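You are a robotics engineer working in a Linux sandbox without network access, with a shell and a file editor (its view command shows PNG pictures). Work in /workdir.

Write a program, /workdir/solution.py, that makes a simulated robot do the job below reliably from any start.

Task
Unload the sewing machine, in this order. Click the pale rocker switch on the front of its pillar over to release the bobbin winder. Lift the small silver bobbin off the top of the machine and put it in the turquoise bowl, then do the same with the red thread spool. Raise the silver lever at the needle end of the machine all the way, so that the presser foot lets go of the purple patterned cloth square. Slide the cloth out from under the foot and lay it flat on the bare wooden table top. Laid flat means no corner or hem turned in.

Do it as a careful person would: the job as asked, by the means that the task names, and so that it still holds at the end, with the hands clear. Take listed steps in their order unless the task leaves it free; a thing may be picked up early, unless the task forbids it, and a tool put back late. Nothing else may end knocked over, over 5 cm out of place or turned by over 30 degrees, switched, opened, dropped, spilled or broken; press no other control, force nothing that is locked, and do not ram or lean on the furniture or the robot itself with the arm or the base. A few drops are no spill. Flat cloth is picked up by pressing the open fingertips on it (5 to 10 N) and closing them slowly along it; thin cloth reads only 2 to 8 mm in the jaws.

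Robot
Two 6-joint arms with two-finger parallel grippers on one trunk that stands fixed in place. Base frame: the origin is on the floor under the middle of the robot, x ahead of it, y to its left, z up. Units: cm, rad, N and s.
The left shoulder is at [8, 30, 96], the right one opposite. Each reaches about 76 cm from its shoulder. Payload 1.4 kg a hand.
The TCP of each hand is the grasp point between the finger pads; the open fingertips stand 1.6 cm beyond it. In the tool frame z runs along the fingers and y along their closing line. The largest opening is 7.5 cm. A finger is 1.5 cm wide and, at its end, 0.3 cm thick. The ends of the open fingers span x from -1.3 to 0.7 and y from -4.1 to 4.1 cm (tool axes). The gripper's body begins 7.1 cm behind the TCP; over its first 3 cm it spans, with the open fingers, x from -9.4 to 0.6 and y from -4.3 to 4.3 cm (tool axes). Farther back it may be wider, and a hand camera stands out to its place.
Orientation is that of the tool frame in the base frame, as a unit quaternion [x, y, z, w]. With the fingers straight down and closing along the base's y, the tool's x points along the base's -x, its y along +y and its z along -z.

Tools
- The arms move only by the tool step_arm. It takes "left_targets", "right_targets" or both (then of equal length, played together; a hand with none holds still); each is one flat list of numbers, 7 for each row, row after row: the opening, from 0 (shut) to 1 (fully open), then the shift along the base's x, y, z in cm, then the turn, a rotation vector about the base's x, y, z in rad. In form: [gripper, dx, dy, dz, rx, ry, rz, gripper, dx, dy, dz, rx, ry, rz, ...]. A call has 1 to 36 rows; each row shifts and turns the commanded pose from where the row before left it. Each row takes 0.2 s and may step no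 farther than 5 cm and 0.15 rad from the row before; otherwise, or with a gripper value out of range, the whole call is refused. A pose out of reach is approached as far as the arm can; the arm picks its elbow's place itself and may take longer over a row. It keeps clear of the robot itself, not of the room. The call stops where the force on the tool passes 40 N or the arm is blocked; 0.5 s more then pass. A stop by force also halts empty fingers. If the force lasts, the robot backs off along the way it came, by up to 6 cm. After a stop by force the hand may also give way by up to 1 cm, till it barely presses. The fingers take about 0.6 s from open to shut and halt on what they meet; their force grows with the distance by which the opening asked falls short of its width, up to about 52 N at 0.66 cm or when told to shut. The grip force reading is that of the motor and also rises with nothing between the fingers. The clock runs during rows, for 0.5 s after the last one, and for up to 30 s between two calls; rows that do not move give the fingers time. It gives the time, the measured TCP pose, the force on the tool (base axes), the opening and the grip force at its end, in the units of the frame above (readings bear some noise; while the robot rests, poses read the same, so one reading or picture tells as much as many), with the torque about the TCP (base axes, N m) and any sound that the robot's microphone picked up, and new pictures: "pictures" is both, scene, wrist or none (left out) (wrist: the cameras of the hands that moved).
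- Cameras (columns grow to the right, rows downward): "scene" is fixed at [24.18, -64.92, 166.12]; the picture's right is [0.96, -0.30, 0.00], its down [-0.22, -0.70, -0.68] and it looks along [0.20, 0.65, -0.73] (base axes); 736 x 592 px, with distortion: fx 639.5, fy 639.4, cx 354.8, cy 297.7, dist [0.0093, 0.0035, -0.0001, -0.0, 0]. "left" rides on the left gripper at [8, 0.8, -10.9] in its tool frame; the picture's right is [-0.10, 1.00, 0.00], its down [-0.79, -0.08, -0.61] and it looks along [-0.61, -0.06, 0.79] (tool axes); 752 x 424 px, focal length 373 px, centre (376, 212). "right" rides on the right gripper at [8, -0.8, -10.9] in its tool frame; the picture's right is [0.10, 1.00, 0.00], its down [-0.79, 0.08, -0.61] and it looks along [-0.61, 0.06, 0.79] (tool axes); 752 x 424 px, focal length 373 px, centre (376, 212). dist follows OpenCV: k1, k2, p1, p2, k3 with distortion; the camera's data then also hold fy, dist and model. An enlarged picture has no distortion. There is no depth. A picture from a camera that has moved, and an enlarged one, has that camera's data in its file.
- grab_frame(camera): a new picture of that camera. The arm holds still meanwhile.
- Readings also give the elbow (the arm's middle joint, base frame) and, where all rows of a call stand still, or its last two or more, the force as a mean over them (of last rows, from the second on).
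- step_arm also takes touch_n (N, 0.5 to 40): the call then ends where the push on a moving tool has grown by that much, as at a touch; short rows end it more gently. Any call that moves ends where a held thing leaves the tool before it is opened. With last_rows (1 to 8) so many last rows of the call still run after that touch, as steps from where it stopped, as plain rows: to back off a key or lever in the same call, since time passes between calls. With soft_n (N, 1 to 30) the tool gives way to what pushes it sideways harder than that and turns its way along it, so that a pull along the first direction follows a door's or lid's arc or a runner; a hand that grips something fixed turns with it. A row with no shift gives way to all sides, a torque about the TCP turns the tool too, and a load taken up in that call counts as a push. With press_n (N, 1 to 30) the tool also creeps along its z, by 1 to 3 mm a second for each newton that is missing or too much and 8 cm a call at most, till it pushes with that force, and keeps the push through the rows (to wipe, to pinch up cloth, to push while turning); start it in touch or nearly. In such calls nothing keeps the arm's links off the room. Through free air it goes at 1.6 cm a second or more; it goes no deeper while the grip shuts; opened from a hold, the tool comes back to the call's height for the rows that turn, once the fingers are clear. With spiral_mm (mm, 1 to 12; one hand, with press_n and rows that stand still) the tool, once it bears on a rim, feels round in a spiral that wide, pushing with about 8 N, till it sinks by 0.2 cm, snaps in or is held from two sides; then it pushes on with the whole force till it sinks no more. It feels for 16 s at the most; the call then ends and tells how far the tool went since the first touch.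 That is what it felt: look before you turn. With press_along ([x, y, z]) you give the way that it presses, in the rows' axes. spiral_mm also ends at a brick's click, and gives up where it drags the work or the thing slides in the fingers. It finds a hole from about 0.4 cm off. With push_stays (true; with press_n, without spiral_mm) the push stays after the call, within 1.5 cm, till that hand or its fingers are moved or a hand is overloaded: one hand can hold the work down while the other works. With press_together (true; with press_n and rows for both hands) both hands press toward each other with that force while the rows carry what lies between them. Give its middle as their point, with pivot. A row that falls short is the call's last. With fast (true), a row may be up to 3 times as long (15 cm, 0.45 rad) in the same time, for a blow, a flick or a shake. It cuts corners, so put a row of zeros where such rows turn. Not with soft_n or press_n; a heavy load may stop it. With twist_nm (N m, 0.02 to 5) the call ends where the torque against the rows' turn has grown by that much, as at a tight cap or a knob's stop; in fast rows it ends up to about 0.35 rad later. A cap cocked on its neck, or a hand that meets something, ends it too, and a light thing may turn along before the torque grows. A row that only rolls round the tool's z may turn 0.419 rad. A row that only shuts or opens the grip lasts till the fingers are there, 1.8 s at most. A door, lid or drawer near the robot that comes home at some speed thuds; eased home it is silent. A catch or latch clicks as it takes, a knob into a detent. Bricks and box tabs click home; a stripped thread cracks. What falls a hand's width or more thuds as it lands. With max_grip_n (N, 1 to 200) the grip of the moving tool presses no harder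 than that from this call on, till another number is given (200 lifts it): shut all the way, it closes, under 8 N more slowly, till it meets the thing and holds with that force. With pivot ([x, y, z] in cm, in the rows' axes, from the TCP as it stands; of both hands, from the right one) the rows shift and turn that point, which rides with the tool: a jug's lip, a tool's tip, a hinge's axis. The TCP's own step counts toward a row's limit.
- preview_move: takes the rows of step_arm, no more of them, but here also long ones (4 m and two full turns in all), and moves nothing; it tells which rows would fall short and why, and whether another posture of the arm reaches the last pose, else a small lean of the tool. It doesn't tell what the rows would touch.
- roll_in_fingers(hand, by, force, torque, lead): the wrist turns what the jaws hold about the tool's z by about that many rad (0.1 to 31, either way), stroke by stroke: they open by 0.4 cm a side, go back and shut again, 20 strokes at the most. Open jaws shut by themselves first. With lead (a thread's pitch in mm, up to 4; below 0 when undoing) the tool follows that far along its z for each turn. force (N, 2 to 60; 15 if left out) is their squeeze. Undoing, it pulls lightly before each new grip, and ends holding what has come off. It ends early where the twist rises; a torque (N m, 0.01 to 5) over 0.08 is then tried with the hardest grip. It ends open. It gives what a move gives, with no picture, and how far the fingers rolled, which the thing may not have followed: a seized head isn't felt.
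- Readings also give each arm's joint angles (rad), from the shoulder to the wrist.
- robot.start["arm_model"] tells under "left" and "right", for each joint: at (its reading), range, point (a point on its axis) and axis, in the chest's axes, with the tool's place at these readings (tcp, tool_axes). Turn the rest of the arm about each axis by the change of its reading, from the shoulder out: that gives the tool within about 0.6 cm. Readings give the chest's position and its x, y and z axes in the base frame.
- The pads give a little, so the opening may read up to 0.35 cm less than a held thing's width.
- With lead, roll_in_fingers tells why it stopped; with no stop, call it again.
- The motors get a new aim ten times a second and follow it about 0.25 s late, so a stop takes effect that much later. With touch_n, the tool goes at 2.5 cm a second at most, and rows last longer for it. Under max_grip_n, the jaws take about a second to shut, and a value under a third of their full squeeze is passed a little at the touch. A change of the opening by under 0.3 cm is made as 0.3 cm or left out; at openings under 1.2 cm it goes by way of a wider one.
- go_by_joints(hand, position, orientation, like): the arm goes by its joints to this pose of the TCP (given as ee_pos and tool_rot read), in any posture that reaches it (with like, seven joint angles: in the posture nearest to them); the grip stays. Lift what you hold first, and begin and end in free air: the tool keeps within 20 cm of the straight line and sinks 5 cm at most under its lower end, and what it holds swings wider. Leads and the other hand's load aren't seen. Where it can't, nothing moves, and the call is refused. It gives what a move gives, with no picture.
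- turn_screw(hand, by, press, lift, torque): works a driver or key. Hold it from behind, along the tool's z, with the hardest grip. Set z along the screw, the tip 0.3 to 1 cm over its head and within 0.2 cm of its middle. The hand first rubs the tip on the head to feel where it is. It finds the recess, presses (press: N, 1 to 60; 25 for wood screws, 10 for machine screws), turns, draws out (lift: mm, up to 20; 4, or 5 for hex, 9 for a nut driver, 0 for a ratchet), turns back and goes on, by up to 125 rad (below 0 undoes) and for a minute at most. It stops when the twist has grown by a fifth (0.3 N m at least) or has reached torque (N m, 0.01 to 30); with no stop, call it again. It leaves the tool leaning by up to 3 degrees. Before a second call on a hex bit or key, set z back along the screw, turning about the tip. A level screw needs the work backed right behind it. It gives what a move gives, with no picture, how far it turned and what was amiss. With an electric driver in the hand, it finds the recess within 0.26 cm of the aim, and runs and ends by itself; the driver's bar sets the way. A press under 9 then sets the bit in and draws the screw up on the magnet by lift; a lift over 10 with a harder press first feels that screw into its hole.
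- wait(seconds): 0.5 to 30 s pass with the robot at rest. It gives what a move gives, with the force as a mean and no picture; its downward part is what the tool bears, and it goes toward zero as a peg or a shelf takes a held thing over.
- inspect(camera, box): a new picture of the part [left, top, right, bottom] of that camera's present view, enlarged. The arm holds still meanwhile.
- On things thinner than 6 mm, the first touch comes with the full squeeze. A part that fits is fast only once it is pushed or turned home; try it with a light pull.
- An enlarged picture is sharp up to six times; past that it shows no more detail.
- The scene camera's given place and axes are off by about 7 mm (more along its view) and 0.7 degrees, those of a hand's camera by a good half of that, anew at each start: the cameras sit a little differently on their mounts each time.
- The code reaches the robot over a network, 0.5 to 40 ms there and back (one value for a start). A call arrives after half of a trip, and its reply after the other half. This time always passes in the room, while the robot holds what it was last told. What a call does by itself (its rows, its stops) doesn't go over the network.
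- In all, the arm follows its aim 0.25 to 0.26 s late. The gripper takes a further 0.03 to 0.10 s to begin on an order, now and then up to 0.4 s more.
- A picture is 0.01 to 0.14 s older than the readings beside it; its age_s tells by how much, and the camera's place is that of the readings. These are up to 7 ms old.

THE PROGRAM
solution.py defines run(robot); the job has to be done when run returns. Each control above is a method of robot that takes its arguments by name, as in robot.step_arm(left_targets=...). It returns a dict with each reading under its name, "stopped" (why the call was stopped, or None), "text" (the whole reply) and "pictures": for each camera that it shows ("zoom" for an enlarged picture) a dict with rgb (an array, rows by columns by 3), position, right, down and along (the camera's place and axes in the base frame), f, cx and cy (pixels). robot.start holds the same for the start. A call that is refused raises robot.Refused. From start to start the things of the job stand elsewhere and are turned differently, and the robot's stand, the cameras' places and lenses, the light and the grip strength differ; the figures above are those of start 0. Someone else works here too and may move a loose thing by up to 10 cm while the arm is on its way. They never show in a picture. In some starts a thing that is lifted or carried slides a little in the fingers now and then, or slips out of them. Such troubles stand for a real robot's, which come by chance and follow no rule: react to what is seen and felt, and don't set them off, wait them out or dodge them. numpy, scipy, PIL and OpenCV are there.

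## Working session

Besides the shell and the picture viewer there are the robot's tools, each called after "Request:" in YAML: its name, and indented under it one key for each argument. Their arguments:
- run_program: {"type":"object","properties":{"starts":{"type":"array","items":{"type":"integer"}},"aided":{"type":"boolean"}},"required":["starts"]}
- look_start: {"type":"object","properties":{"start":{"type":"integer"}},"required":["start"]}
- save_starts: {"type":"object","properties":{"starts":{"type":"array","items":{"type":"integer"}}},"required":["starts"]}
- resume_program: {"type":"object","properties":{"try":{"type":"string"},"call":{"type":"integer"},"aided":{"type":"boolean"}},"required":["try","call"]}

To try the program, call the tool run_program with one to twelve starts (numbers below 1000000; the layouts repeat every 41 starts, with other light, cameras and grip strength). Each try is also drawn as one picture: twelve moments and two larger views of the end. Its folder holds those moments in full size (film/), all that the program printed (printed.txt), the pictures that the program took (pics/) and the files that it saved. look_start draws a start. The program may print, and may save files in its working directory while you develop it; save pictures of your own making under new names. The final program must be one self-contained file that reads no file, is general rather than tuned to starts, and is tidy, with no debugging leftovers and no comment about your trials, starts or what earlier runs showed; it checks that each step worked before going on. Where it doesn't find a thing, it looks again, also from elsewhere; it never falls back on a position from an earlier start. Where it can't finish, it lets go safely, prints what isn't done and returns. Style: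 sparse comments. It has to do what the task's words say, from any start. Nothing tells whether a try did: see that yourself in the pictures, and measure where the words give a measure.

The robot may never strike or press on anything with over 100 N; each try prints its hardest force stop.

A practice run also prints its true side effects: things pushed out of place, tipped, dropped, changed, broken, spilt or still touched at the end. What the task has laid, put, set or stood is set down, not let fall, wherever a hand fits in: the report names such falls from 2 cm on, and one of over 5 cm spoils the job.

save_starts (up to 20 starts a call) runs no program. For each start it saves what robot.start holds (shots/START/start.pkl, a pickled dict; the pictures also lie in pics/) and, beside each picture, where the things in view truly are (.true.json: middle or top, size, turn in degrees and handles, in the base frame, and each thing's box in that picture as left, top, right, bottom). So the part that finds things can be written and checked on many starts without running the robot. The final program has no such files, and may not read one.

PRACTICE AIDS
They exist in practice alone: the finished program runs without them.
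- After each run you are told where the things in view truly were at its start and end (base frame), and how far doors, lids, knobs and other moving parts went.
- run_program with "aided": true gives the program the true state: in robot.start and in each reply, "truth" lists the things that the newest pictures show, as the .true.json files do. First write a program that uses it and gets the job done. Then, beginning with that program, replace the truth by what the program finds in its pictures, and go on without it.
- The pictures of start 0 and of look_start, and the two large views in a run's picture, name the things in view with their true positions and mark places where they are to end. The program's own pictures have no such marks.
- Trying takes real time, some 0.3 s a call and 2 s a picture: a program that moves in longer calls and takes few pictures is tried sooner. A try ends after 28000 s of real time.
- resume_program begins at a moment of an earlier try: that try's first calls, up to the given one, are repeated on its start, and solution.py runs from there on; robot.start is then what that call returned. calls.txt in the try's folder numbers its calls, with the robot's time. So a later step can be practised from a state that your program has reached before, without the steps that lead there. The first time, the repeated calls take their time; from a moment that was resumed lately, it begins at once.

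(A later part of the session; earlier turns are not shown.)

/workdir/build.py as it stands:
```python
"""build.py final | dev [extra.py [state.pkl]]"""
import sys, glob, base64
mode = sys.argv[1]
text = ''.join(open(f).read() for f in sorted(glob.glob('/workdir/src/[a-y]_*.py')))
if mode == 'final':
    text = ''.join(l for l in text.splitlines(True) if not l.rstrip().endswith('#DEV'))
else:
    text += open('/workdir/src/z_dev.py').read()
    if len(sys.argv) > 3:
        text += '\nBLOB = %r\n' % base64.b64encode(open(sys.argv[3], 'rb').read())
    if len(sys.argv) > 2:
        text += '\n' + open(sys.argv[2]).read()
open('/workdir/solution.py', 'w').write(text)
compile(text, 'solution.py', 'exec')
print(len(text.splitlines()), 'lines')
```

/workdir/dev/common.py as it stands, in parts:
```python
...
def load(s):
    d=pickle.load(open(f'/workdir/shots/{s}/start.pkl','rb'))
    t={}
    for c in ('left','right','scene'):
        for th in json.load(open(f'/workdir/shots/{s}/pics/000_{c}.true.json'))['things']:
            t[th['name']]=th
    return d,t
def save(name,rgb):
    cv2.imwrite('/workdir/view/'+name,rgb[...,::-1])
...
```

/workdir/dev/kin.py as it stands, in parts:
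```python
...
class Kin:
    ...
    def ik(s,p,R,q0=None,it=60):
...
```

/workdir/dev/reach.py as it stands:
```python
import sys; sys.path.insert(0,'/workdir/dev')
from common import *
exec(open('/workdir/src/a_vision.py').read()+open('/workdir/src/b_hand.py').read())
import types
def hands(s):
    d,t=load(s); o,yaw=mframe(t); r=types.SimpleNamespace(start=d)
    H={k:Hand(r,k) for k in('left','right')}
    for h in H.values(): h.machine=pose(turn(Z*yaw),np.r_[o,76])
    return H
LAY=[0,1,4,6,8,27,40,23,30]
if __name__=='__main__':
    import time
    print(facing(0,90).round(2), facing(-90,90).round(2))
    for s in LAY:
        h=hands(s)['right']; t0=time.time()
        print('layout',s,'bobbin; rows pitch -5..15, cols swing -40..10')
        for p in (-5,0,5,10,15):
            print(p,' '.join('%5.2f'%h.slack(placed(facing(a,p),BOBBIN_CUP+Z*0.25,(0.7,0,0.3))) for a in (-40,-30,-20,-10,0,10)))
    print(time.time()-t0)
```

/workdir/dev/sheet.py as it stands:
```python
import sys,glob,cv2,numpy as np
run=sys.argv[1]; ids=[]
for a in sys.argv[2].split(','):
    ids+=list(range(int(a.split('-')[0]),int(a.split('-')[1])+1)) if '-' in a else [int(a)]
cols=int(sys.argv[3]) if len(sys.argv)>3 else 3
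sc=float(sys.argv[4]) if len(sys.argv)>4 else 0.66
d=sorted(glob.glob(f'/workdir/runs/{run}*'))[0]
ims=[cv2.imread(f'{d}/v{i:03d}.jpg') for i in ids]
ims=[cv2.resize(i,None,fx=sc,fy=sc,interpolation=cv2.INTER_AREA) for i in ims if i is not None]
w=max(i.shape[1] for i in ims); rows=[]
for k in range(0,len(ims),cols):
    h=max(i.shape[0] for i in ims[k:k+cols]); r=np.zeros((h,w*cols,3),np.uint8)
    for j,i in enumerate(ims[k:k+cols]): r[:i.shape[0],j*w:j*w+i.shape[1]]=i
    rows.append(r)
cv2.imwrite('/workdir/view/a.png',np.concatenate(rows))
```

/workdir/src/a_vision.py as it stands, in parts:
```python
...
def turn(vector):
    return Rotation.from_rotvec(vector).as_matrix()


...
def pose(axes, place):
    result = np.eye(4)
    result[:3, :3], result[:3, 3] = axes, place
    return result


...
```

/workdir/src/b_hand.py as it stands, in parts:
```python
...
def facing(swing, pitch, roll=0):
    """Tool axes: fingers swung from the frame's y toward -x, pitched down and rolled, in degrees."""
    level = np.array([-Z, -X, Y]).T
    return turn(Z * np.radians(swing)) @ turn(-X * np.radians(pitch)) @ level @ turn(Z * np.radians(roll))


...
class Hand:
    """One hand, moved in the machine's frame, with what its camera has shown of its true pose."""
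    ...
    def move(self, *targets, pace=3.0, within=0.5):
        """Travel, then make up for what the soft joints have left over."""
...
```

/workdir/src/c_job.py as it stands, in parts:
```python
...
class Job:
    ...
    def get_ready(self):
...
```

Request:
run_program:
  starts: [0]
  aided: true

```text
start 0: the program ran to its end; ended at 90 s after 95 calls; force stops 0; side effects: bobbin is still touched; picture: runs/009_start0/film.png
truly, at the start (base frame, cm): bobbin winder clutch middle [69.9, -15.0, 95.0], turned to 16.0 degrees (shut 0.0, open 16.0); bobbin middle [73.9, -13.1, 101.2], turned -135.0 degrees; turquoise bowl middle [60.3, -26.8, 78.5], turned -53.0 degrees; red thread spool middle [68.6, -7.8, 102.4], turned -135.0 degrees; presser foot lever middle [53.4, 9.1, 90.3], turned to 50.0 degrees (shut 0.0, open 50.0); unsewn pot holder middle [55.2, 3.2, 81.8], its own corners [[45.9, 3.6, 81.9], [54.7, -5.6, 81.8], [64.3, 2.8, 81.8], [55.5, 12.0, 81.8]], 100% lying open; mending table top [40.3, 21.9, 76.0], turned -45.0 degrees; iron heat dial middle [44.9, 35.7, 83.9], turned to 0.0 degrees (shut 0.0, open 270.0); iron middle [43.8, 36.8, 83.6], turned -45.0 degrees; presser foot middle [56.3, 5.4, 83.7], slid to 1.2 (shut 0.0, open 1.2); thread tension knob middle [52.8, 2.6, 94.5], turned to 0.0 degrees (shut 0.0, open 240.0); iron cord middle [32.4, 59.9, 80.9]; blue thread spool middle [70.7, -35.4, 78.2], turned -135.0 degrees; stitch length knob middle [69.4, -15.4, 89.0], turned to 0.0 degrees (shut 0.0, open 180.0); sewing machine middle [65.1, -4.2, 88.7], turned -45.0 degrees; iron plug middle [34.5, 67.0, 99.0], turned -45.0 degrees
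truly, at the end (base frame, cm): bobbin winder clutch middle [69.9, -15.0, 95.0], turned to 16.0 degrees (shut 0.0, open 16.0); bobbin middle [67.1, -16.2, 103.8], turned -132.0 degrees; turquoise bowl middle [60.3, -26.8, 78.5], turned -53.0 degrees; red thread spool middle [68.6, -7.8, 102.4], turned -135.0 degrees; presser foot lever middle [53.4, 9.1, 90.3], turned to 50.0 degrees (shut 0.0, open 50.0); unsewn pot holder middle [55.2, 3.2, 81.8], its own corners [[45.9, 3.6, 81.9], [54.7, -5.6, 81.8], [64.3, 2.8, 81.8], [55.5, 12.0, 81.8]], 100% lying open; mending table top [40.3, 21.9, 76.0], turned -45.0 degrees; sewing machine flywheel middle [77.4, -16.6, 96.5], turned to -0.0 degrees (shut 0.0, open 360.0); stitch length knob middle [69.4, -15.4, 89.0], turned to 0.0 degrees (shut 0.0, open 180.0); sewing machine crank middle [82.0, -21.2, 91.2], turned to -0.0 degrees (shut 0.0, open 360.0); sewing machine middle [65.1, -4.2, 88.7], turned -45.0 degrees; thread tension knob middle [52.8, 2.6, 94.5], turned to 0.0 degrees (shut 0.0, open 240.0); iron heat dial middle [44.9, 35.7, 83.9], turned to 0.0 degrees (shut 0.0, open 270.0); presser foot middle [56.3, 5.4, 83.7], slid to 1.2 (shut 0.0, open 1.2); iron middle [43.8, 36.8, 83.6], turned -45.0 degrees; blue thread spool middle [70.7, -35.4, 78.2], turned -135.0 degrees
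truly, parts that move: bobbin winder clutch turns from 0 (shut) to 16 (open) degrees: 16 at the start, 16 to 16 on the way, 16 at the end; presser foot lever turns from 0 (shut) to 50 (open) degrees: 50 at the start, 50 to 50 on the way, 50 at the end; iron heat dial turns from 0 (shut) to 270 (open) degrees: 0 at the start, 0 to 0 on the way, 0 at the end; presser foot slides from 0 (shut) to 12 (open) mm: 12 at the start, 12 to 12 on the way, 12 at the end; thread tension knob turns from 0 (shut) to 240 (open) degrees: 0 at the start, 0 to 0 on the way, 0 at the end; stitch length knob turns from 0 (shut) to 180 (open) degrees: 0 at the start, 0 to 0 on the way, 0 at the end; sewing machine flywheel turns from 0 (shut) to 360 (open) degrees: -0 at the start, -0 to -0 on the way, -0 at the end; sewing machine crank turns from 0 (shut) to 360 (open) degrees: -0 at the start, -0 to -0 on the way, -0 at the end
```

```bash
cd /workdir; cut -c1-230 runs/009_start0/dev.txt; python3 dev/sheet.py 009 2-4,6-11
```

```text
t2.8 l 11 d [-12.79   4.06  17.47] 22  -> [ 27.07  33.86 106.  ] pitch 70 w 7.5 g 0.1 F [1.3 0.2 2.9] 
t6.2 r 15 d [-13.61 -19.92  15.55] 45  -> [ 25.91 -49.78 103.95] pitch 71 w 7.5 g 0.0 F [ 1.3 -0.1  0.2] 
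machine [66.55 -3.62 76.  ] q 0.8136986301369863 bowl [ 12.75 -19.22  -0.  ]
t8.5 r 3 d [0. 0. 0.] 0  -> [  4.87 -61.32  27.96] pitch 71 w 7.5 g 0.0 F [1.2  0.09 0.1 ] 
t10.0 r 3 d [0. 0. 0.] 0  -> [  4.93 -61.3   28.01] pitch 71 w 2.54 g 0.0 F [ 1.71 -0.54  1.9 ] 
  mount v3 q 0.59 [-0.33  0.41 -0.28] [-0.19 -0.07 -0.02]
t14.0 r 17 d [31.86 30.77 -5.01] 77  -> [  5.05 -17.54  23.11] pitch 34 w 0.0 g 36.3 F [-2.13 -4.21 -0.6 ] 
  look v4 q 0.73 moved [-0.37  1.06  1.3 ] drift [-0.37  1.06  1.3 ] skew [ 1.21 -2.   -1.73] at [  4.68 -16.48  24.41]
  TRUTH bobbin winder clutch [11.03 -4.24 19.  ] {'now': 16.0} 
  TRUTH turquoise bowl [ 12.59 -19.37   2.5 ] {'tilt': 0} 
=== STATE ready time 14.0 2.8
t16.0 r 6 d [ 8.72  0.15 -4.  ] 13  -> [10.4  -9.75 20.79] pitch 20 w 0.0 g 35.8 F [-1.46 -1.37  1.6 ] 
t17.1 r 3 d [-0.09 -0.42 -0.38] 1  -> [ 10.73 -10.    20.73] pitch 20 w 0.0 g 36.0 F [-0.9  -1.08  1.6 ] 
  look v6 q 0.81 moved [-0.24 -0.22  0.07] drift [-0.62  0.84  1.37] skew [ 0.76 -1.95 -2.56] at [ 10.49 -10.22  20.8 ]
t18.5 r 4 d [ 2.19  1.92 -0.38] 1  -> [10.96 -7.57 20.33] pitch 20 w 0.0 g 35.9 F [-3.94 -5.65  0.5 ] 
t19.6 r 3 d [-0.04  0.41  0.09] 0  -> [10.63 -7.3  20.28] pitch 20 w 0.0 g 35.7 F [-3.1  -4.93 -0.3 ] 
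  look v7 q 0.76 moved [ 0.29 -0.17 -0.01] drift [-0.33  0.67  1.36] skew [ 0.63 -1.73 -2.84] at [10.92 -7.47 20.27]
t20.9 r 3 d [-0.09  0.32  0.15] 0  -> [10.68 -7.21 20.24] pitch 20 w 0.0 g 35.9 F [-1.37 -2.99 -0.9 ] 
t22.0 r 3 d [-0.11 -0.03  0.18] 0  -> [10.62 -7.22 20.24] pitch 20 w 0.0 g 36.2 F [ 0.3  -1.13  0.4 ] 
t23.1 r 3 d [-0.06 -0.07  0.18] 1  -> [10.66 -7.25 20.26] pitch 20 w 0.0 g 36.2 F [1.51 2.71 0.4 ] 
t24.2 r 3 d [-0.07 -0.02  0.16] 0  -> [10.46 -7.39 19.87] pitch 21 w 0.0 g 35.6 F [3.26 4.08 0.  ] 
t25.3 r 3 d [ 0.17 -0.07  0.55] 1  -> [10.53 -7.37 20.01] pitch 20 w 0.0 g 35.2 F [ 1.72  3.21 -0.7 ] 
t26.4 r 3 d [ 0.11 -0.03  0.41] 0  -> [10.63 -7.4  20.24] pitch 20 w 0.0 g 36.0 F [ 1.53  1.44 -1.2 ] 
t27.5 r 3 d [0.06 0.06 0.18] 0  -> [10.62 -7.26 20.5 ] pitch 20 w 0.0 g 36.1 F [-0.27 -0.71 -1.7 ] 
  look v8 q 0.75 moved [-0.09  0.08 -0.06] drift [-0.42  0.76  1.29] skew [ 0.47 -1.58 -2.86] at [10.53 -7.18 20.43]
t29.8 r 11 d [ 1.92  1.71 -0.02] 0 {'touch_n': 12} -> [10.91 -5.38 21.99] pitch 18 w 0.0 g 36.1 F [1.52 2.   0.9 ] stopped in row 8 (right hand): the force on the tool changed by as much as was asked; the commanded pose now lies o
   TEXT time: 29.8 | left_ee_pos: [27.02, 33.87, 105.96] | left_tool_rot: [-0.084, 0.982, 0.016, 0.171] | left_contact_force: [0.5, -0.3, 0.5] | left_moment: [-0.02, 0.01, 0.03] | left_grip_width: 7.5 | left_finger_force: 0.0 | le
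  look v9 q 0.67 moved [0.   0.05 0.04] drift [-0.42  0.81  1.33] skew [ 0.67 -0.83 -2.63] at [10.91 -5.33 22.03]
t31.0 r 3 d [-1.62 -1.18 -1.62] 1  -> [10.52 -7.2  20.37] pitch 20 w 0.0 g 35.9 F [ 0.95  2.56 -0.4 ] 
  look v10 q 0.67 moved [-0.19  0.16  0.03] drift [-0.6   0.96  1.36] skew [ 0.42 -0.9  -2.94] at [10.33 -7.05 20.4 ]
t32.5 r 4 d [-1.99 -2.35  0.01] 1  -> [ 10.59 -10.23  19.6 ] pitch 21 w 0.0 g 35.8 F [4.52 4.81 0.8 ] 
t33.6 r 3 d [0.12 0.05 0.81] 2  -> [ 10.6  -10.15  20.37] pitch 20 w 0.0 g 35.7 F [2.41 4.07 0.1 ] 
  look v11 q 0.76 moved [ 0.04 -0.13  0.11] drift [-0.56  0.83  1.47] skew [ 0.31 -0.94 -3.13] at [ 10.64 -10.28  20.48]
  TRUTH bobbin winder clutch [11.03 -4.24 19.  ] {'now': 16.0} 
=== STATE rocker time 33.6 2.8
t35.3 r 5 d [2.09 2.87 7.1 ] 16  -> [10.26 -6.95 27.35] pitch 5 w 3.6 g 0.1 F [ 3.28  2.67 -0.4 ] 
  look v13 q 0.58 moved [ 0.04 -0.22 -0.03] drift [-0.52  0.61  1.44] skew [-0.01 -0.8  -2.47] at [10.3  -7.16 27.32]
t36.9 r 5 d [ 3.73  2.09 -0.08] 1  -> [11.36 -3.23 28.68] pitch 3 w 3.6 g 0.2 F [-2.6  -5.42 -0.8 ] 
t38.0 r 3 d [ 0.17  0.11 -1.44] 2  -> [11.39 -2.97 27.41] pitch 5 w 3.6 g 0.1 F [-3.79 -6.5  -0.7 ] 
  look v14 q 0.43 moved [ 0.13 -0.37 -0.15] drift [-0.39  0.24  1.28] skew [-0.11 -1.04 -3.53] at [11.53 -3.34 27.25]
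t39.2 r 3 d [ 0.13  0.31 -0.02] 1  -> [11.43 -3.15 27.32] pitch 5 w 3.6 g 0.0 F [-3.6  -5.01  0.6 ] 
  look v15 q 0.52 moved [ 0.09 -0.19  0.02] drift [-0.3   0.06  1.31] skew [-0.01 -0.54 -3.77] at [11.52 -3.33 27.35]
t40.5 r 3 d [ 0.13  0.3  -0.11] 1  -> [11.33 -3.05 27.21] pitch 5 w 3.6 g 0.1 F [-1.71 -3.92  0.4 ] 
  look v16 q 0.44 moved [ 0.01 -0.1  -0.13] drift [-0.29 -0.05  1.18] skew [-0.16 -0.08 -3.85] at [11.35 -3.15 27.08]
t42.1 r 5 d [ 2.85  1.27 -0.3 ] 1  -> [12.35 -0.11 26.89] pitch 5 w 3.6 g 0.1 F [-3.31 -5.57 -0.7 ] 
t43.2 r 3 d [-0.03 -0.12 -0.11] 0  -> [12.4  -0.14 26.78] pitch 5 w 3.6 g 0.1 F [-1.51 -2.71  0.9 ] 
  look v17 q 0.40 moved [-0.18  0.23 -0.03] drift [-0.46  0.18  1.15] skew [ 0.63  0.13 -4.15] at [12.22  0.09 26.75]
t44.5 r 3 d [-0.08 -0.36  0.03] 1  -> [12.35 -0.01 26.79] pitch 5 w 3.6 g 0.1 F [-0.98 -0.72  1.6 ] 
t45.6 r 3 d [-0.1  -0.2  -0.01] 0  -> [12.25 -0.07 26.4 ] pitch 5 w 3.6 g 0.0 F [0.89 1.92 0.3 ] 
t46.7 r 3 d [ 0.01 -0.23  0.38] 0  -> [12.42 -0.24 26.3 ] pitch 5 w 3.6 g 0.1 F [ 2.71  3.23 -0.2 ] 
t47.8 r 3 d [0.01 0.01 0.48] 0  -> [12.44 -0.24 26.25] pitch 5 w 3.6 g 0.1 F [-1.47 -1.08 -0.6 ] 
t48.9 r 3 d [-0.    0.02  0.53] 0  -> [12.46 -0.24 26.37] pitch 5 w 3.6 g 0.0 F [-1.68 -1.16 -2.4 ] 
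t50.0 r 3 d [-0.01  0.04  0.41] 0  -> [12.44 -0.22 26.46] pitch 5 w 3.6 g 0.1 F [ 0.77  0.79 -2.4 ] 
t51.1 r 3 d [-0.01  0.01  0.32] 0  -> [12.51 -0.24 26.55] pitch 5 w 3.6 g 0.0 F [ 0.48  0.79 -1.9 ] 
  look v18 q 0.40 moved [-0.21  0.06 -0.11] drift [-0.67  0.24  1.04] skew [ 0.73  0.1  -3.73] at [12.3  -0.17 26.44]
t52.4 r 3 d [ 0.05 -0.12  0.34] 1  -> [12.4  -0.17 26.93] pitch 5 w 3.6 g 0.0 F [-0.08  0.64 -1.2 ] 
t53.5 r 3 d [-0.02 -0.05 -0.15] 0  -> [12.42 -0.2  26.98] pitch 5 w 3.6 g 0.1 F [ 2.54  4.92 -0.8 ] 
t54.7 r 3 d [-0.01 -0.01 -0.2 ] 0  -> [12.44 -0.2  26.97] pitch 5 w 3.6 g 0.0 F [ 0.21 -0.07 -0.7 ] 
t55.8 r 3 d [-0.02 -0.   -0.19] 0  -> [12.45 -0.25 26.96] pitch 5 w 3.6 g 0.2 F [3.1  5.49 0.  ] 
t56.9 r 3 d [-0.    0.04 -0.18] 0  -> [12.44 -0.23 26.95] pitch 5 w 3.6 g 0.1 F [ 2.54  5.06 -0.4 ] 
t58.0 r 3 d [-0.    0.02 -0.17] 0  -> [12.39 -0.28 26.74] pitch 5 w 3.6 g 0.1 F [-0.36  0.21  0.  ] 
  look v19 q 0.45 moved [-0.1   0.19  0.12] drift [-0.77  0.43  1.15] skew [ 1.43 -0.37 -2.67] at [12.29 -0.09 26.85]
t59.2 r 3 d [-0.01 -0.19 -0.08] 1  -> [12.36 -0.16 26.83] pitch 5 w 3.6 g 0.0 F [ 3.19  3.87 -0.2 ] 
  look v20 q 0.46 moved [-0.02  0.03  0.05] drift [-0.78  0.46  1.2 ] skew [ 1.48 -0.5  -2.64] at [12.34 -0.14 26.88]
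t60.4 r 3 d [-0.01 -0.11 -0.91] 0  -> [12.35 -0.27 26.47] pitch 5 w 3.6 g 0.1 F [0.6  2.06 0.8 ] 
t61.5 r 3 d [ 0.08 -0.01 -0.5 ] 0  -> [12.43 -0.25 26.65] pitch 4 w 3.6 g 0.1 F [1.53 1.44 1.1 ] 
t62.6 r 3 d [ 0.01  0.03 -0.68] 1  -> [12.44 -0.24 26.55] pitch 4 w 3.6 g 0.1 F [-1.05 -0.79  1.4 ] 
t63.7 r 3 d [-0.    0.03 -0.58] 1  -> [12.47 -0.25 25.95] pitch 5 w 3.6 g 0.0 F [-1.82 -1.16  2.3 ] 
  look v21 q 0.48 moved [0.   0.16 0.15] drift [-0.78  0.62  1.35] skew [ 0.62 -1.86 -2.34] at [12.48 -0.09 26.1 ]
t64.9 r 3 d [-0.14 -0.05 -0.12] 2  -> [12.44 -0.11 26.01] pitch 4 w 3.6 g 0.2 F [-1.33 -0.8   0.4 ] 
t66.0 r 3 d [-0.1  -0.06 -0.03] 1  -> [12.44 -0.1  26.01] pitch 4 w 3.6 g 0.4 F [-0.01  0.71 -0.4 ] 
t67.1 r 3 d [-0.11 -0.07 -0.03] 1  -> [12.44 -0.11 26.03] pitch 5 w 3.6 g 0.2 F [ 0.62  1.07 -0.3 ] 
t68.2 r 3 d [-0.1  -0.06 -0.05] 0  -> [12.44 -0.18 26.04] pitch 5 w 3.6 g 0.1 F [2.57 2.8  0.  ] 
  look v22 q 0.46 moved [ 0.13 -0.01  0.02] drift [-0.65  0.61  1.36] skew [ 0.66 -2.21 -2.28] at [12.58 -0.19 26.05]
t69.5 r 3 d [-0.13  0.09 -0.08] 0  -> [12.56 -0.28 26.05] pitch 5 w 3.6 g 0.0 F [4.92 6.23 0.6 ] 
t70.7 r 3 d [-0.06  0.14 -0.08] 0  -> [12.44 -0.21 26.01] pitch 5 w 3.6 g 0.1 F [4.36 6.22 1.8 ] 
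  look v23 q 0.47 moved [ 0.13 -0.09  0.06] drift [-0.52  0.52  1.42] skew [ 0.81 -2.05 -2.23] at [12.56 -0.3  26.07]
t71.9 r 3 d [-0.05  0.15 -0.1 ] 0  -> [12.59 -0.32 26.08] pitch 5 w 3.6 g 0.0 F [2.63 3.44 0.6 ] 
t73.0 r 3 d [-0.05  0.18 -0.11] 0  -> [12.52 -0.28 26.07] pitch 5 w 3.6 g 0.1 F [3.41 3.66 1.5 ] 
t74.1 r 3 d [-0.03  0.11 -0.1 ] 0  -> [12.51 -0.28 26.08] pitch 5 w 3.6 g 0.0 F [2.56 3.79 1.2 ] 
t75.2 r 3 d [-0.02  0.1  -0.11] 0  -> [12.51 -0.29 26.08] pitch 5 w 3.6 g 0.1 F [1.64 3.42 0.8 ] 
t76.3 r 3 d [-0.02  0.11 -0.11] 0  -> [12.49 -0.26 26.07] pitch 5 w 3.6 g 0.1 F [1.31 1.93 1.6 ] 
t77.4 r 3 d [-0.02  0.07 -0.1 ] 0  -> [12.47 -0.26 26.07] pitch 5 w 3.6 g 0.1 F [0.9  1.36 0.9 ] 
t78.5 r 3 d [-0.01  0.06 -0.1 ] 0  -> [12.42 -0.25 26.08] pitch 5 w 3.6 g 0.1 F [-0.69 -0.86  1.  ] 
  look v24 q 0.48 moved [ 0.09 -0.04 -0.02] drift [-0.43  0.48  1.4 ] skew [ 1.09 -2.14 -2.34] at [12.5  -0.29 26.06]
t79.7 r 3 d [-0.01  0.11 -0.09] 0  -> [12.49 -0.28 26.05] pitch 5 w 3.58 g 0.1 F [-1.46 -1.65  0.9 ] 
t80.8 r 3 d [-0.01  0.09 -0.08] 0  -> [12.47 -0.28 26.05] pitch 5 w 3.58 g 0.0 F [-2.19 -4.84 -0.2 ] 
t81.9 r 3 d [ 0.    0.08 -0.08] 0  -> [12.47 -0.27 26.05] pitch 5 w 3.58 g 0.1 F [-2.55 -4.07 -0.1 ] 
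t83.0 r 3 d [ 0.    0.07 -0.08] 0  -> [12.45 -0.27 26.05] pitch 5 w 3.58 g 0.0 F [-0.06 -0.5   0.9 ] 
t84.1 r 3 d [ 0.01  0.06 -0.08] 0  -> [12.46 -0.22 26.02] pitch 5 w 3.58 g 0.0 F [-0.   -4.17  0.7 ] 
  look v25 q 0.47 moved [ 0.02 -0.06  0.04] drift [-0.41  0.42  1.45] skew [ 1.17 -2.13 -2.36] at [12.48 -0.28 26.07]
t86.5 r 3 d [0. 0. 0.] 0 {'max_grip_n': 15} -> [12.   -0.07 26.05] pitch 5 w 1.98 g 10.8 F [-2.83 -4.36  1.5 ] 
  look v26 q 0.43 moved [-0.04  0.04  0.02] drift [-0.45  0.46  1.47] skew [ 1.1  -2.   -2.26] at [11.96 -0.02 26.07]
t88.3 r 6 d [ 0.17 -0.47  2.41] 1  -> [12.07 -0.2  26.26] pitch 7 w 1.98 g 10.3 F [ 0.13  0.57 -1.  ] 
t89.8 r 5 d [-7.05 -3.52  3.41] 2  -> [ 9.59 -7.61 28.73] pitch 7 w 2.02 g 12.1 F [3.19 3.87 0.  ] 
  look v27 q 0.64 moved [-0.34 -0.02 -0.12] drift [-0.79  0.44  1.35] skew [ 0.65 -1.55 -2.81] at [ 9.25 -7.63 28.61]
  TRUTH bobbin winder clutch [11.03 -4.24 19.  ] {'now': 16.0} 
  TRUTH bobbin [ 9.9  -7.07 27.8 ] {'tilt': 48} 
=== STATE bobbin time 89.8 2.8
```

View /workdir/view/a.png

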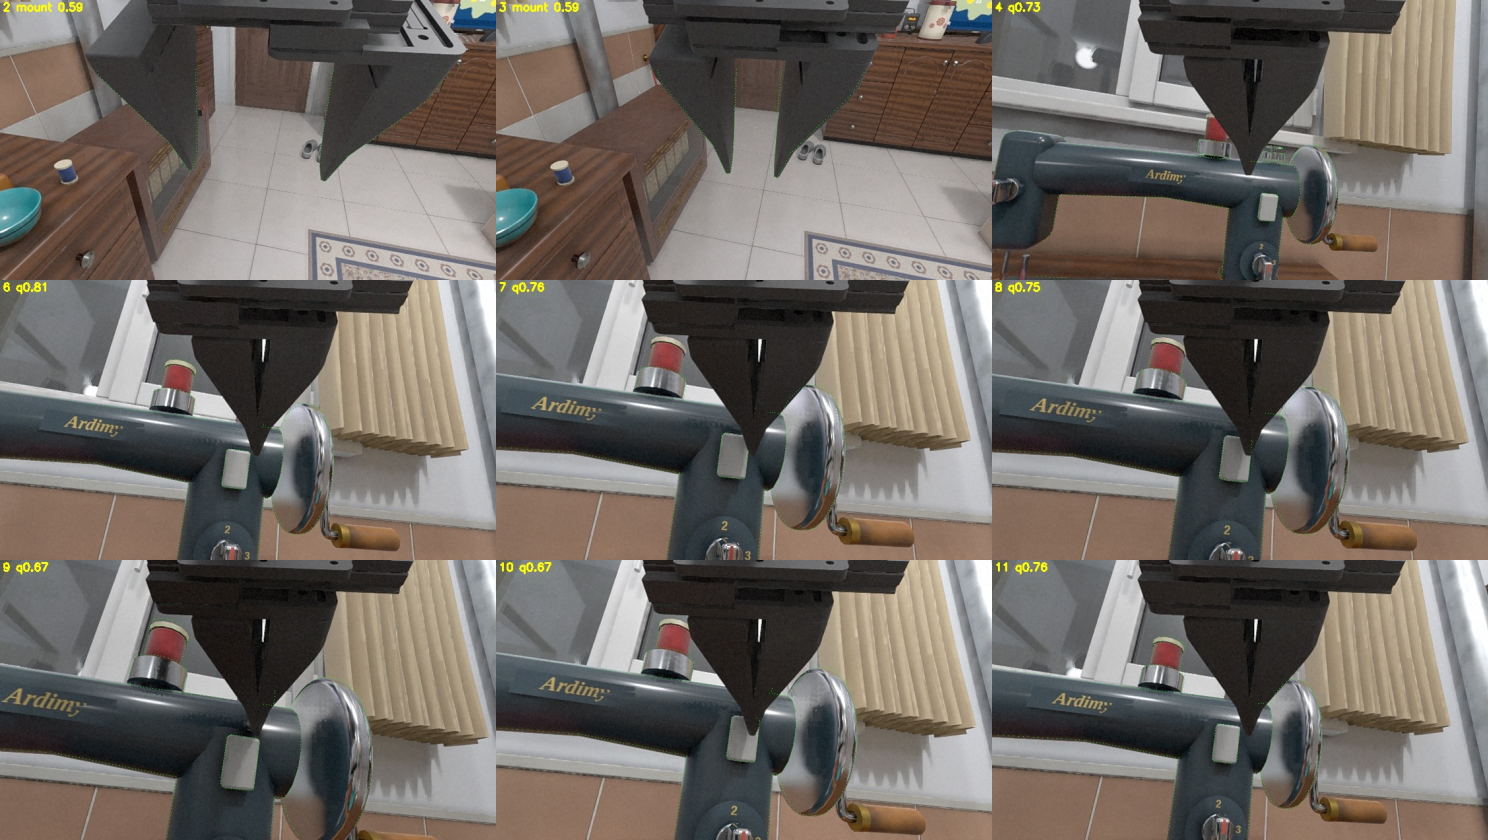

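```bash
cd /workdir; grep -a TEXT runs/009_start0/dev.txt | head -2; cat > dev/x2.py <<'EOF'
def run(robot):
    job = Job(robot)
    log = []
    h = job.right
    orig = Hand.play
    def play(self, steps, **o):
        r = orig(self, steps, **o)
        if self.side == 'right':
            log.append(dict(steps=np.array(steps), q=self.reply['right_joint angles'], pose=self.reading, F=self.reply['right_contact_force'], text=self.reply['text'], stopped=r))
        return r
    Hand.play = play
    first = h.reading
    job.get_ready()
    h.move(pose(facing(-20, 5), [11, -9, 30]), within=2)
    rng = np.random.default_rng(1)
    z = np.zeros(6)
    for k in range(3):
        d = np.eye(6)[k] * 0.25
        for s in [1] * 8 + [-1] * 16 + [1] * 8:
            h.play([d * s, z, z])
    for k in range(3, 6):
        d = np.eye(6)[k] * 0.015
        for s in [1] * 5 + [-1] * 10 + [1] * 5:
            h.play([d * s, z, z])
    for i in range(15):
        d = np.r_[rng.normal(0, 1.0, 3), rng.normal(0, 0.03, 3)]
        h.play([d / 2, d / 2, z, z]); h.play([z, z])
        h.play([-d / 4] * 4 + [z, z])
    h.move(pose(facing(-15, 45), [-10, -16, 16]), within=2)
    for i in range(15):
        d = np.r_[rng.normal(0, 1.0, 3), rng.normal(0, 0.03, 3)]
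        h.play([d / 2, d / 2, z, z])
        h.play([-d / 4] * 4 + [z, z])
    pickle.dump(dict(log=log, first=first, start={k: v for k, v in robot.start.items() if k not in ('pictures', 'truth')}), open('id.pkl', 'wb'))
EOF
sed -i "s/r\['text'\]\[:300\].replace('\\\\n', ' | ')/r['stopped']/" src/z_dev.py; grep -n TEXT src/z_dev.py; python3 build.py dev dev/x2.py
```

```text
   TEXT time: 29.8 | left_ee_pos: [27.02, 33.87, 105.96] | left_tool_rot: [-0.084, 0.982, 0.016, 0.171] | left_contact_force: [0.5, -0.3, 0.5] | left_moment: [-0.02, 0.01, 0.03] | left_grip_width: 7.5 | left_finger_force: 0.0 | left_joint angles: [-0.182, -0.316, 0.0, 1.763, 1.349, 1.569, -0.01] | left_elbow: [-0.08, 28.89
20:        dlog('   TEXT', r['stopped'])
809 lines
```

Request:
run_program:
  starts: [0,4]

```text
start 0: the program ran to its end; ended at 294 s after 242 calls; force stops 0; side effects: none; picture: runs/010_start0/film.png
truly, at the start (base frame, cm): bobbin winder clutch middle [69.9, -15.0, 95.0], turned to 16.0 degrees (shut 0.0, open 16.0); bobbin middle [73.9, -13.1, 101.2], turned -135.0 degrees; turquoise bowl middle [60.3, -26.8, 78.5], turned -53.0 degrees; red thread spool middle [68.6, -7.8, 102.4], turned -135.0 degrees; presser foot lever middle [53.4, 9.1, 90.3], turned to 50.0 degrees (shut 0.0, open 50.0); unsewn pot holder middle [55.2, 3.2, 81.8], its own corners [[45.9, 3.6, 81.9], [54.7, -5.6, 81.8], [64.3, 2.8, 81.8], [55.5, 12.0, 81.8]], 100% lying open; mending table top [40.3, 21.9, 76.0], turned -45.0 degrees; iron heat dial middle [44.9, 35.7, 83.9], turned to 0.0 degrees (shut 0.0, open 270.0); iron middle [43.8, 36.8, 83.6], turned -45.0 degrees; presser foot middle [56.3, 5.4, 83.7], slid to 1.2 (shut 0.0, open 1.2); thread tension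 knob middle [52.8, 2.6, 94.5], turned to 0.0 degrees (shut 0.0, open 240.0); iron cord middle [32.4, 59.9, 80.9]; blue thread spool middle [70.7, -35.4, 78.2], turned -135.0 degrees; stitch length knob middle [69.4, -15.4, 89.0], turned to 0.0 degrees (shut 0.0, open 180.0); sewing machine middle [65.1, -4.2, 88.7], turned -45.0 degrees; iron plug middle [34.5, 67.0, 99.0], turned -45.0 degrees
truly, at the end (base frame, cm): bobbin winder clutch middle [69.9, -15.0, 95.0], turned to 16.0 degrees (shut 0.0, open 16.0); bobbin middle [73.9, -13.1, 101.2], turned -135.0 degrees; turquoise bowl middle [60.3, -26.8, 78.5], turned -53.0 degrees; red thread spool middle [68.6, -7.8, 102.4], turned -135.0 degrees; presser foot lever middle [53.4, 9.1, 90.3], turned to 50.0 degrees (shut 0.0, open 50.0); unsewn pot holder middle [55.2, 3.2, 81.8], its own corners [[45.9, 3.6, 81.9], [54.7, -5.6, 81.8], [64.3, 2.8, 81.8], [55.5, 12.0, 81.8]], 100% lying open; mending table top [40.3, 21.9, 76.0], turned -45.0 degrees; thread tension knob middle [52.8, 2.6, 94.5], turned to 0.0 degrees (shut 0.0, open 240.0); presser foot middle [56.3, 5.4, 83.7], slid to 1.2 (shut 0.0, open 1.2); sewing machine middle [65.1, -4.2, 88.7], turned -45.0 degrees; stitch length knob middle [69.4, -15.4, 89.0], turned to 0.0 degrees (shut 0.0, open 180.0); iron heat dial middle [44.9, 35.7, 83.9], turned to 0.0 degrees (shut 0.0, open 270.0); sewing machine flywheel middle [77.4, -16.6, 96.5], turned to -0.0 degrees (shut 0.0, open 360.0); iron middle [43.8, 36.8, 83.6], turned -45.0 degrees; iron cord middle [32.4, 59.9, 80.9]; sewing machine crank middle [82.0, -21.2, 91.2], turned to -0.0 degrees (shut 0.0, open 360.0)
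truly, parts that move: bobbin winder clutch turns from 0 (shut) to 16 (open) degrees: 16 at the start, 16 to 16 on the way, 16 at the end; presser foot lever turns from 0 (shut) to 50 (open) degrees: 50 at the start, 50 to 50 on the way, 50 at the end; iron heat dial turns from 0 (shut) to 270 (open) degrees: 0 at the start, 0 to 0 on the way, 0 at the end; presser foot slides from 0 (shut) to 12 (open) mm: 12 at the start, 12 to 12 on the way, 12 at the end; thread tension knob turns from 0 (shut) to 240 (open) degrees: 0 at the start, 0 to 0 on the way, 0 at the end; stitch length knob turns from 0 (shut) to 180 (open) degrees: 0 at the start, 0 to 0 on the way, 0 at the end; sewing machine flywheel turns from 0 (shut) to 360 (open) degrees: -0 at the start, -0 to -0 on the way, -0 at the end; sewing machine crank turns from 0 (shut) to 360 (open) degrees: -0 at the start, -0 to -0 on the way, -0 at the end

start 4: the program ran to its end; ended at 298 s after 242 calls; force stops 0; side effects: none; picture: runs/010_start4/film.png
truly, at the start (base frame, cm): bobbin winder clutch middle [62.8, -15.0, 95.0], turned to 16.0 degrees (shut 0.0, open 16.0); bobbin middle [66.8, -13.1, 101.2], turned -135.0 degrees; turquoise bowl middle [49.3, -24.8, 78.5], turned -119.0 degrees; red thread spool middle [61.5, -7.8, 102.4], turned -135.0 degrees; unsewn pot holder middle [48.2, 3.2, 81.8], its own corners [[38.8, 3.6, 81.9], [47.7, -5.6, 81.8], [57.2, 2.8, 81.8], [48.4, 12.0, 81.8]], 100% lying open; mending table top [33.2, 21.9, 76.0], turned -45.0 degrees; iron heat dial middle [37.8, 35.7, 83.9], turned to 0.0 degrees (shut 0.0, open 270.0); iron middle [36.8, 36.8, 83.6], turned -45.0 degrees; blue thread spool middle [63.6, -35.4, 78.2], turned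 -135.0 degrees; stitch length knob middle [62.4, -15.4, 89.0], turned to 0.0 degrees (shut 0.0, open 180.0); iron cord middle [25.3, 59.9, 80.9]; presser foot middle [49.2, 5.4, 83.7], slid to 1.2 (shut 0.0, open 1.2); thread tension knob middle [45.7, 2.6, 94.5], turned to 0.0 degrees (shut 0.0, open 240.0); sewing machine middle [58.0, -4.2, 88.7], turned -45.0 degrees; sewing machine flywheel middle [70.4, -16.6, 96.5], turned to -0.0 degrees (shut 0.0, open 360.0); thread drawer middle [62.5, -23.8, 62.8], slid to 0.0 (shut 0.0, open 32.8)
truly, at the end (base frame, cm): bobbin winder clutch middle [62.8, -15.0, 95.0], turned to 16.0 degrees (shut 0.0, open 16.0); bobbin middle [66.8, -13.1, 101.2], turned -135.0 degrees; turquoise bowl middle [49.3, -24.8, 78.5], turned -119.0 degrees; red thread spool middle [61.5, -7.8, 102.4], turned -135.0 degrees; presser foot lever middle [46.3, 9.1, 90.3], turned to 50.0 degrees (shut 0.0, open 50.0); unsewn pot holder middle [48.2, 3.2, 81.8], its own corners [[38.8, 3.6, 81.9], [47.7, -5.6, 81.8], [57.2, 2.8, 81.8], [48.4, 12.0, 81.8]], 100% lying open; mending table top [33.2, 21.9, 76.0], turned -45.0 degrees; thread tension knob middle [45.7, 2.6, 94.5], turned to 0.0 degrees (shut 0.0, open 240.0); presser foot middle [49.2, 5.4, 83.7], slid to 1.2 (shut 0.0, open 1.2); sewing machine middle [58.0, -4.2, 88.7], turned -45.0 degrees; iron heat dial middle [37.8, 35.7, 83.9], turned to 0.0 degrees (shut 0.0, open 270.0); stitch length knob middle [62.4, -15.4, 89.0], turned to 0.0 degrees (shut 0.0, open 180.0); iron middle [36.8, 36.8, 83.6], turned -45.0 degrees; sewing machine flywheel middle [70.4, -16.6, 96.5], turned to -0.0 degrees (shut 0.0, open 360.0); iron plug middle [27.4, 67.0, 99.0], turned -45.0 degrees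; iron cord middle [25.3, 59.9, 80.9]
truly, parts that move: bobbin winder clutch turns from 0 (shut) to 16 (open) degrees: 16 at the start, 16 to 16 on the way, 16 at the end; iron heat dial turns from 0 (shut) to 270 (open) degrees: 0 at the start, 0 to 0 on the way, 0 at the end; stitch length knob turns from 0 (shut) to 180 (open) degrees: 0 at the start, 0 to 0 on the way, 0 at the end; presser foot slides from 0 (shut) to 12 (open) mm: 12 at the start, 12 to 12 on the way, 12 at the end; thread tension knob turns from 0 (shut) to 240 (open) degrees: 0 at the start, 0 to 0 on the way, 0 at the end; sewing machine flywheel turns from 0 (shut) to 360 (open) degrees: -0 at the start, -0 to -0 on the way, -0 at the end; thread drawer slides from 0 (shut) to 328 (open) mm: 0 at the start, 0 to 0 on the way, 0 at the end; sewing machine crank turns from 0 (shut) to 360 (open) degrees: -0 at the start, -0 to -0 on the way, -0 at the end
```

```bash
cd /workdir; python3 -c "import matplotlib; print(matplotlib.__version__)"; cat > dev/id1.py <<'EOF'
import sys; sys.path.insert(0,'/workdir/dev')
from reach import *
from kin import Kin,J
np.set_printoptions(precision=2,suppress=True,linewidth=200)
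def data(run):
    D=pickle.load(open(f'/workdir/runs/{run}/id.pkl','rb')); K=Kin(D['start'],'right')
    cmd=D['first'].copy(); QC=[];Q=[];E=[];QR=[]; q=None
    for r in D['log']:
        for s in r['steps']: cmd=pose(turn(s[3:])@cmd[:3,:3],cmd[:3,3]+s[:3])
        qm=np.array(r['q'])[J]
        qc,e=K.ik(cmd[:3,3],cmd[:3,:3],qm,200); qr,e=K.ik(r['pose'][:3,3],r['pose'][:3,:3],qm,200)
        QC.append(qc);Q.append(qm);QR.append(qr);E.append(r['pose'][:3,3]-cmd[:3,3])
    return D,np.array(QC),np.array(Q),np.array(QR),np.array(E)
def plot(series,w=1500,h=130,names=None):
    ims=[]
    for k,ss in enumerate(series):
        im=np.full((h,w,3),255,np.uint8); lo=min(s.min() for s in ss); hi=max(s.max() for s in ss)
        y=lambda v:(h-8-(v-lo)/(hi-lo+1e-9)*(h-16))
        cv2.line(im,(0,int(y(0))),(w,int(y(0))),(200,200,200))
        for s,c in zip(ss,[(255,0,0),(0,0,255),(0,160,0)]):
            P=np.c_[np.linspace(50,w-5,len(s)),y(s)].astype(np.int32); cv2.polylines(im,[P],False,c,1,cv2.LINE_AA)
            for p in P: cv2.circle(im,tuple(p),1,c,-1)
        cv2.putText(im,'%.1f'%hi,(0,14),0,0.45,(0,0,0)); cv2.putText(im,'%.1f'%lo,(0,h-4),0,0.45,(0,0,0)); im[-1]=0; ims.append(im)
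    return np.concatenate(ims)
if __name__=='__main__':
    D,QC,Q,QR,E=data('010_start0')
    print('model vs joints',(1e3*(QR-Q)).std(0),(1e3*(QR-Q)).mean(0))
    sl=slice(6,207)
    save('a.png',plot([[1e3*(QC[sl,i]-QC[6,i]),1e3*(Q[sl,i]-QC[6,i])] for i in range(6)]+[[10*E[sl,i] for i in range(3)]],h=150))
EOF
python3 dev/id1.py
```

```text
model vs joints [0.7  0.83 1.28 1.6  1.42 0.82] [ 0.06 -0.74  0.91 -0.26  0.11 -0.  ]Traceback (most recent call last):
  File "<string>", line 1, in <module>
    import matplotlib; print(matplotlib.__version__)
    ^^^^^^^^^^^^^^^^^
ModuleNotFoundError: No module named 'matplotlib'
```

View /workdir/view/a.png

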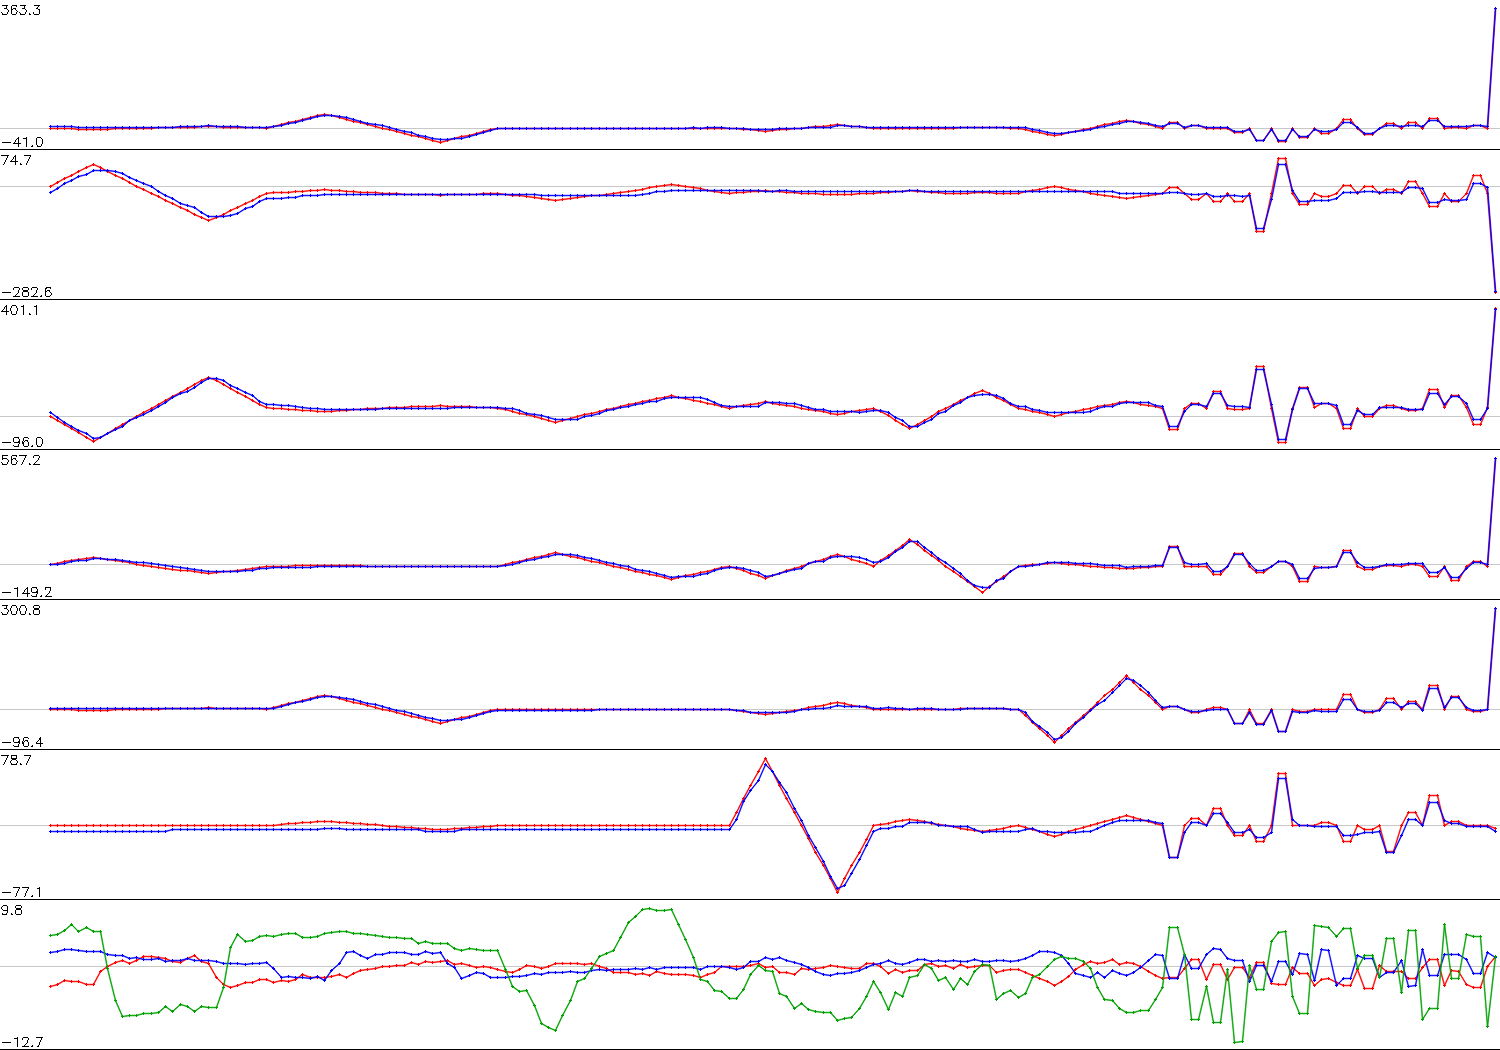

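```bash
cd /workdir; cat > dev/id2.py <<'EOF'
from id1 import *
ims=[]
for run in ('010_start0','010_start4'):
    D,QC,Q,QR,E=data(run); sl=slice(6,None)
    ims.append(plot([[1e3*(QC-QR)[sl,i],np.clip(1e3*np.diff(QR,axis=0,prepend=QR[:1])[sl,i],-8,8)] for i in range(6)],h=95))
    lag=1e3*(QC-QR); dq=1e3*np.diff(QR,axis=0,prepend=QR[:1])
    for i in range(6):
        for nm,s2 in (('slow',slice(7,162)),('big',slice(162,207)),('low',slice(208,None))):
            p=lag[s2,i][dq[s2,i]>3]; n=lag[s2,i][dq[s2,i]<-3]
            print(i,nm,'+ %.1f(%.1f) - %.1f(%.1f) band %.1f mid %.1f'%(p.mean(),p.std(),n.mean(),n.std(),(p.mean()-n.mean())/2,(p.mean()+n.mean())/2),end=' | ')
        print()
save('a.png',np.concatenate(ims))
EOF
python3 dev/id2.py
```

```text
0 slow + 2.9(0.9) - -5.4(0.8) band 4.1 mid -1.2 | 0 big + 4.3(2.1) - -2.8(1.3) band 3.6 mid 0.7 | 0 low + 1.9(1.8) - -5.3(1.7) band 3.6 mid -1.7 | 
1 slow + 15.3(1.7) - -13.1(2.1) band 14.2 mid 1.1 | 1 big + 18.4(1.5) - -9.2(4.5) band 13.8 mid 4.6 | 1 low + 12.6(2.4) - -4.4(3.5) band 8.5 mid 4.1 | 
2 slow + 5.9(3.0) - -9.6(4.6) band 7.7 mid -1.8 | 2 big + 5.4(5.0) - -12.5(4.4) band 8.9 mid -3.5 | 2 low + 2.6(4.0) - -9.0(4.5) band 5.8 mid -3.2 | 
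3 slow + 5.5(5.9) - -11.7(5.0) band 8.6 mid -3.1 | 3 big + 3.3(6.7) - -15.7(5.2) band 9.5 mid -6.2 | 3 low + 1.9(5.7) - -14.2(4.1) band 8.1 mid -6.1 | 
4 slow + 2.9(4.6) - -5.1(4.0) band 4.0 mid -1.1 | 4 big + 6.1(4.6) - -0.2(3.2) band 3.1 mid 2.9 | 4 low + 4.8(3.2) - -2.2(4.6) band 3.5 mid 1.3 | 
5 slow + 6.3(2.2) - -3.7(2.4) band 5.0 mid 1.3 | 5 big + 7.7(1.8) - -2.1(3.2) band 4.9 mid 2.8 | 5 low + 5.1(2.2) - -4.1(2.2) band 4.6 mid 0.5 | 
0 slow + 4.8(2.0) - -2.4(1.6) band 3.6 mid 1.2 | 0 big + 4.6(2.1) - -2.7(1.8) band 3.6 mid 1.0 | 0 low + 6.4(2.1) - -1.0(2.8) band 3.7 mid 2.7 | 
1 slow + 9.7(2.8) - -13.5(1.2) band 11.6 mid -1.9 | 1 big + 11.1(1.4) - -8.3(9.0) band 9.7 mid 1.4 | 1 low + 12.3(2.1) - -3.3(2.0) band 7.8 mid 4.5 | 
2 slow + 7.9(2.5) - -8.2(3.1) band 8.1 mid -0.1 | 2 big + 5.6(3.7) - -10.7(4.6) band 8.2 mid -2.5 | 2 low + 3.4(3.3) - -12.8(3.1) band 8.1 mid -4.7 | 
3 slow + 7.8(5.8) - -6.1(5.9) band 7.0 mid 0.9 | 3 big + 9.2(6.4) - -3.8(9.9) band 6.5 mid 2.7 | 3 low + 8.6(4.7) - -8.0(3.1) band 8.3 mid 0.3 | 
4 slow + 6.2(4.1) - -0.6(4.1) band 3.4 mid 2.8 | 4 big + 7.4(4.5) - -2.4(4.5) band 4.9 mid 2.5 | 4 low + 6.8(4.2) - 0.1(4.2) band 3.4 mid 3.4 | 
5 slow + 3.8(2.2) - -7.3(2.2) band 5.5 mid -1.8 | 5 big + 3.0(2.7) - -6.1(2.6) band 4.5 mid -1.6 | 5 low + 5.5(3.2) - -5.4(2.9) band 5.4 mid 0.0 | 
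```

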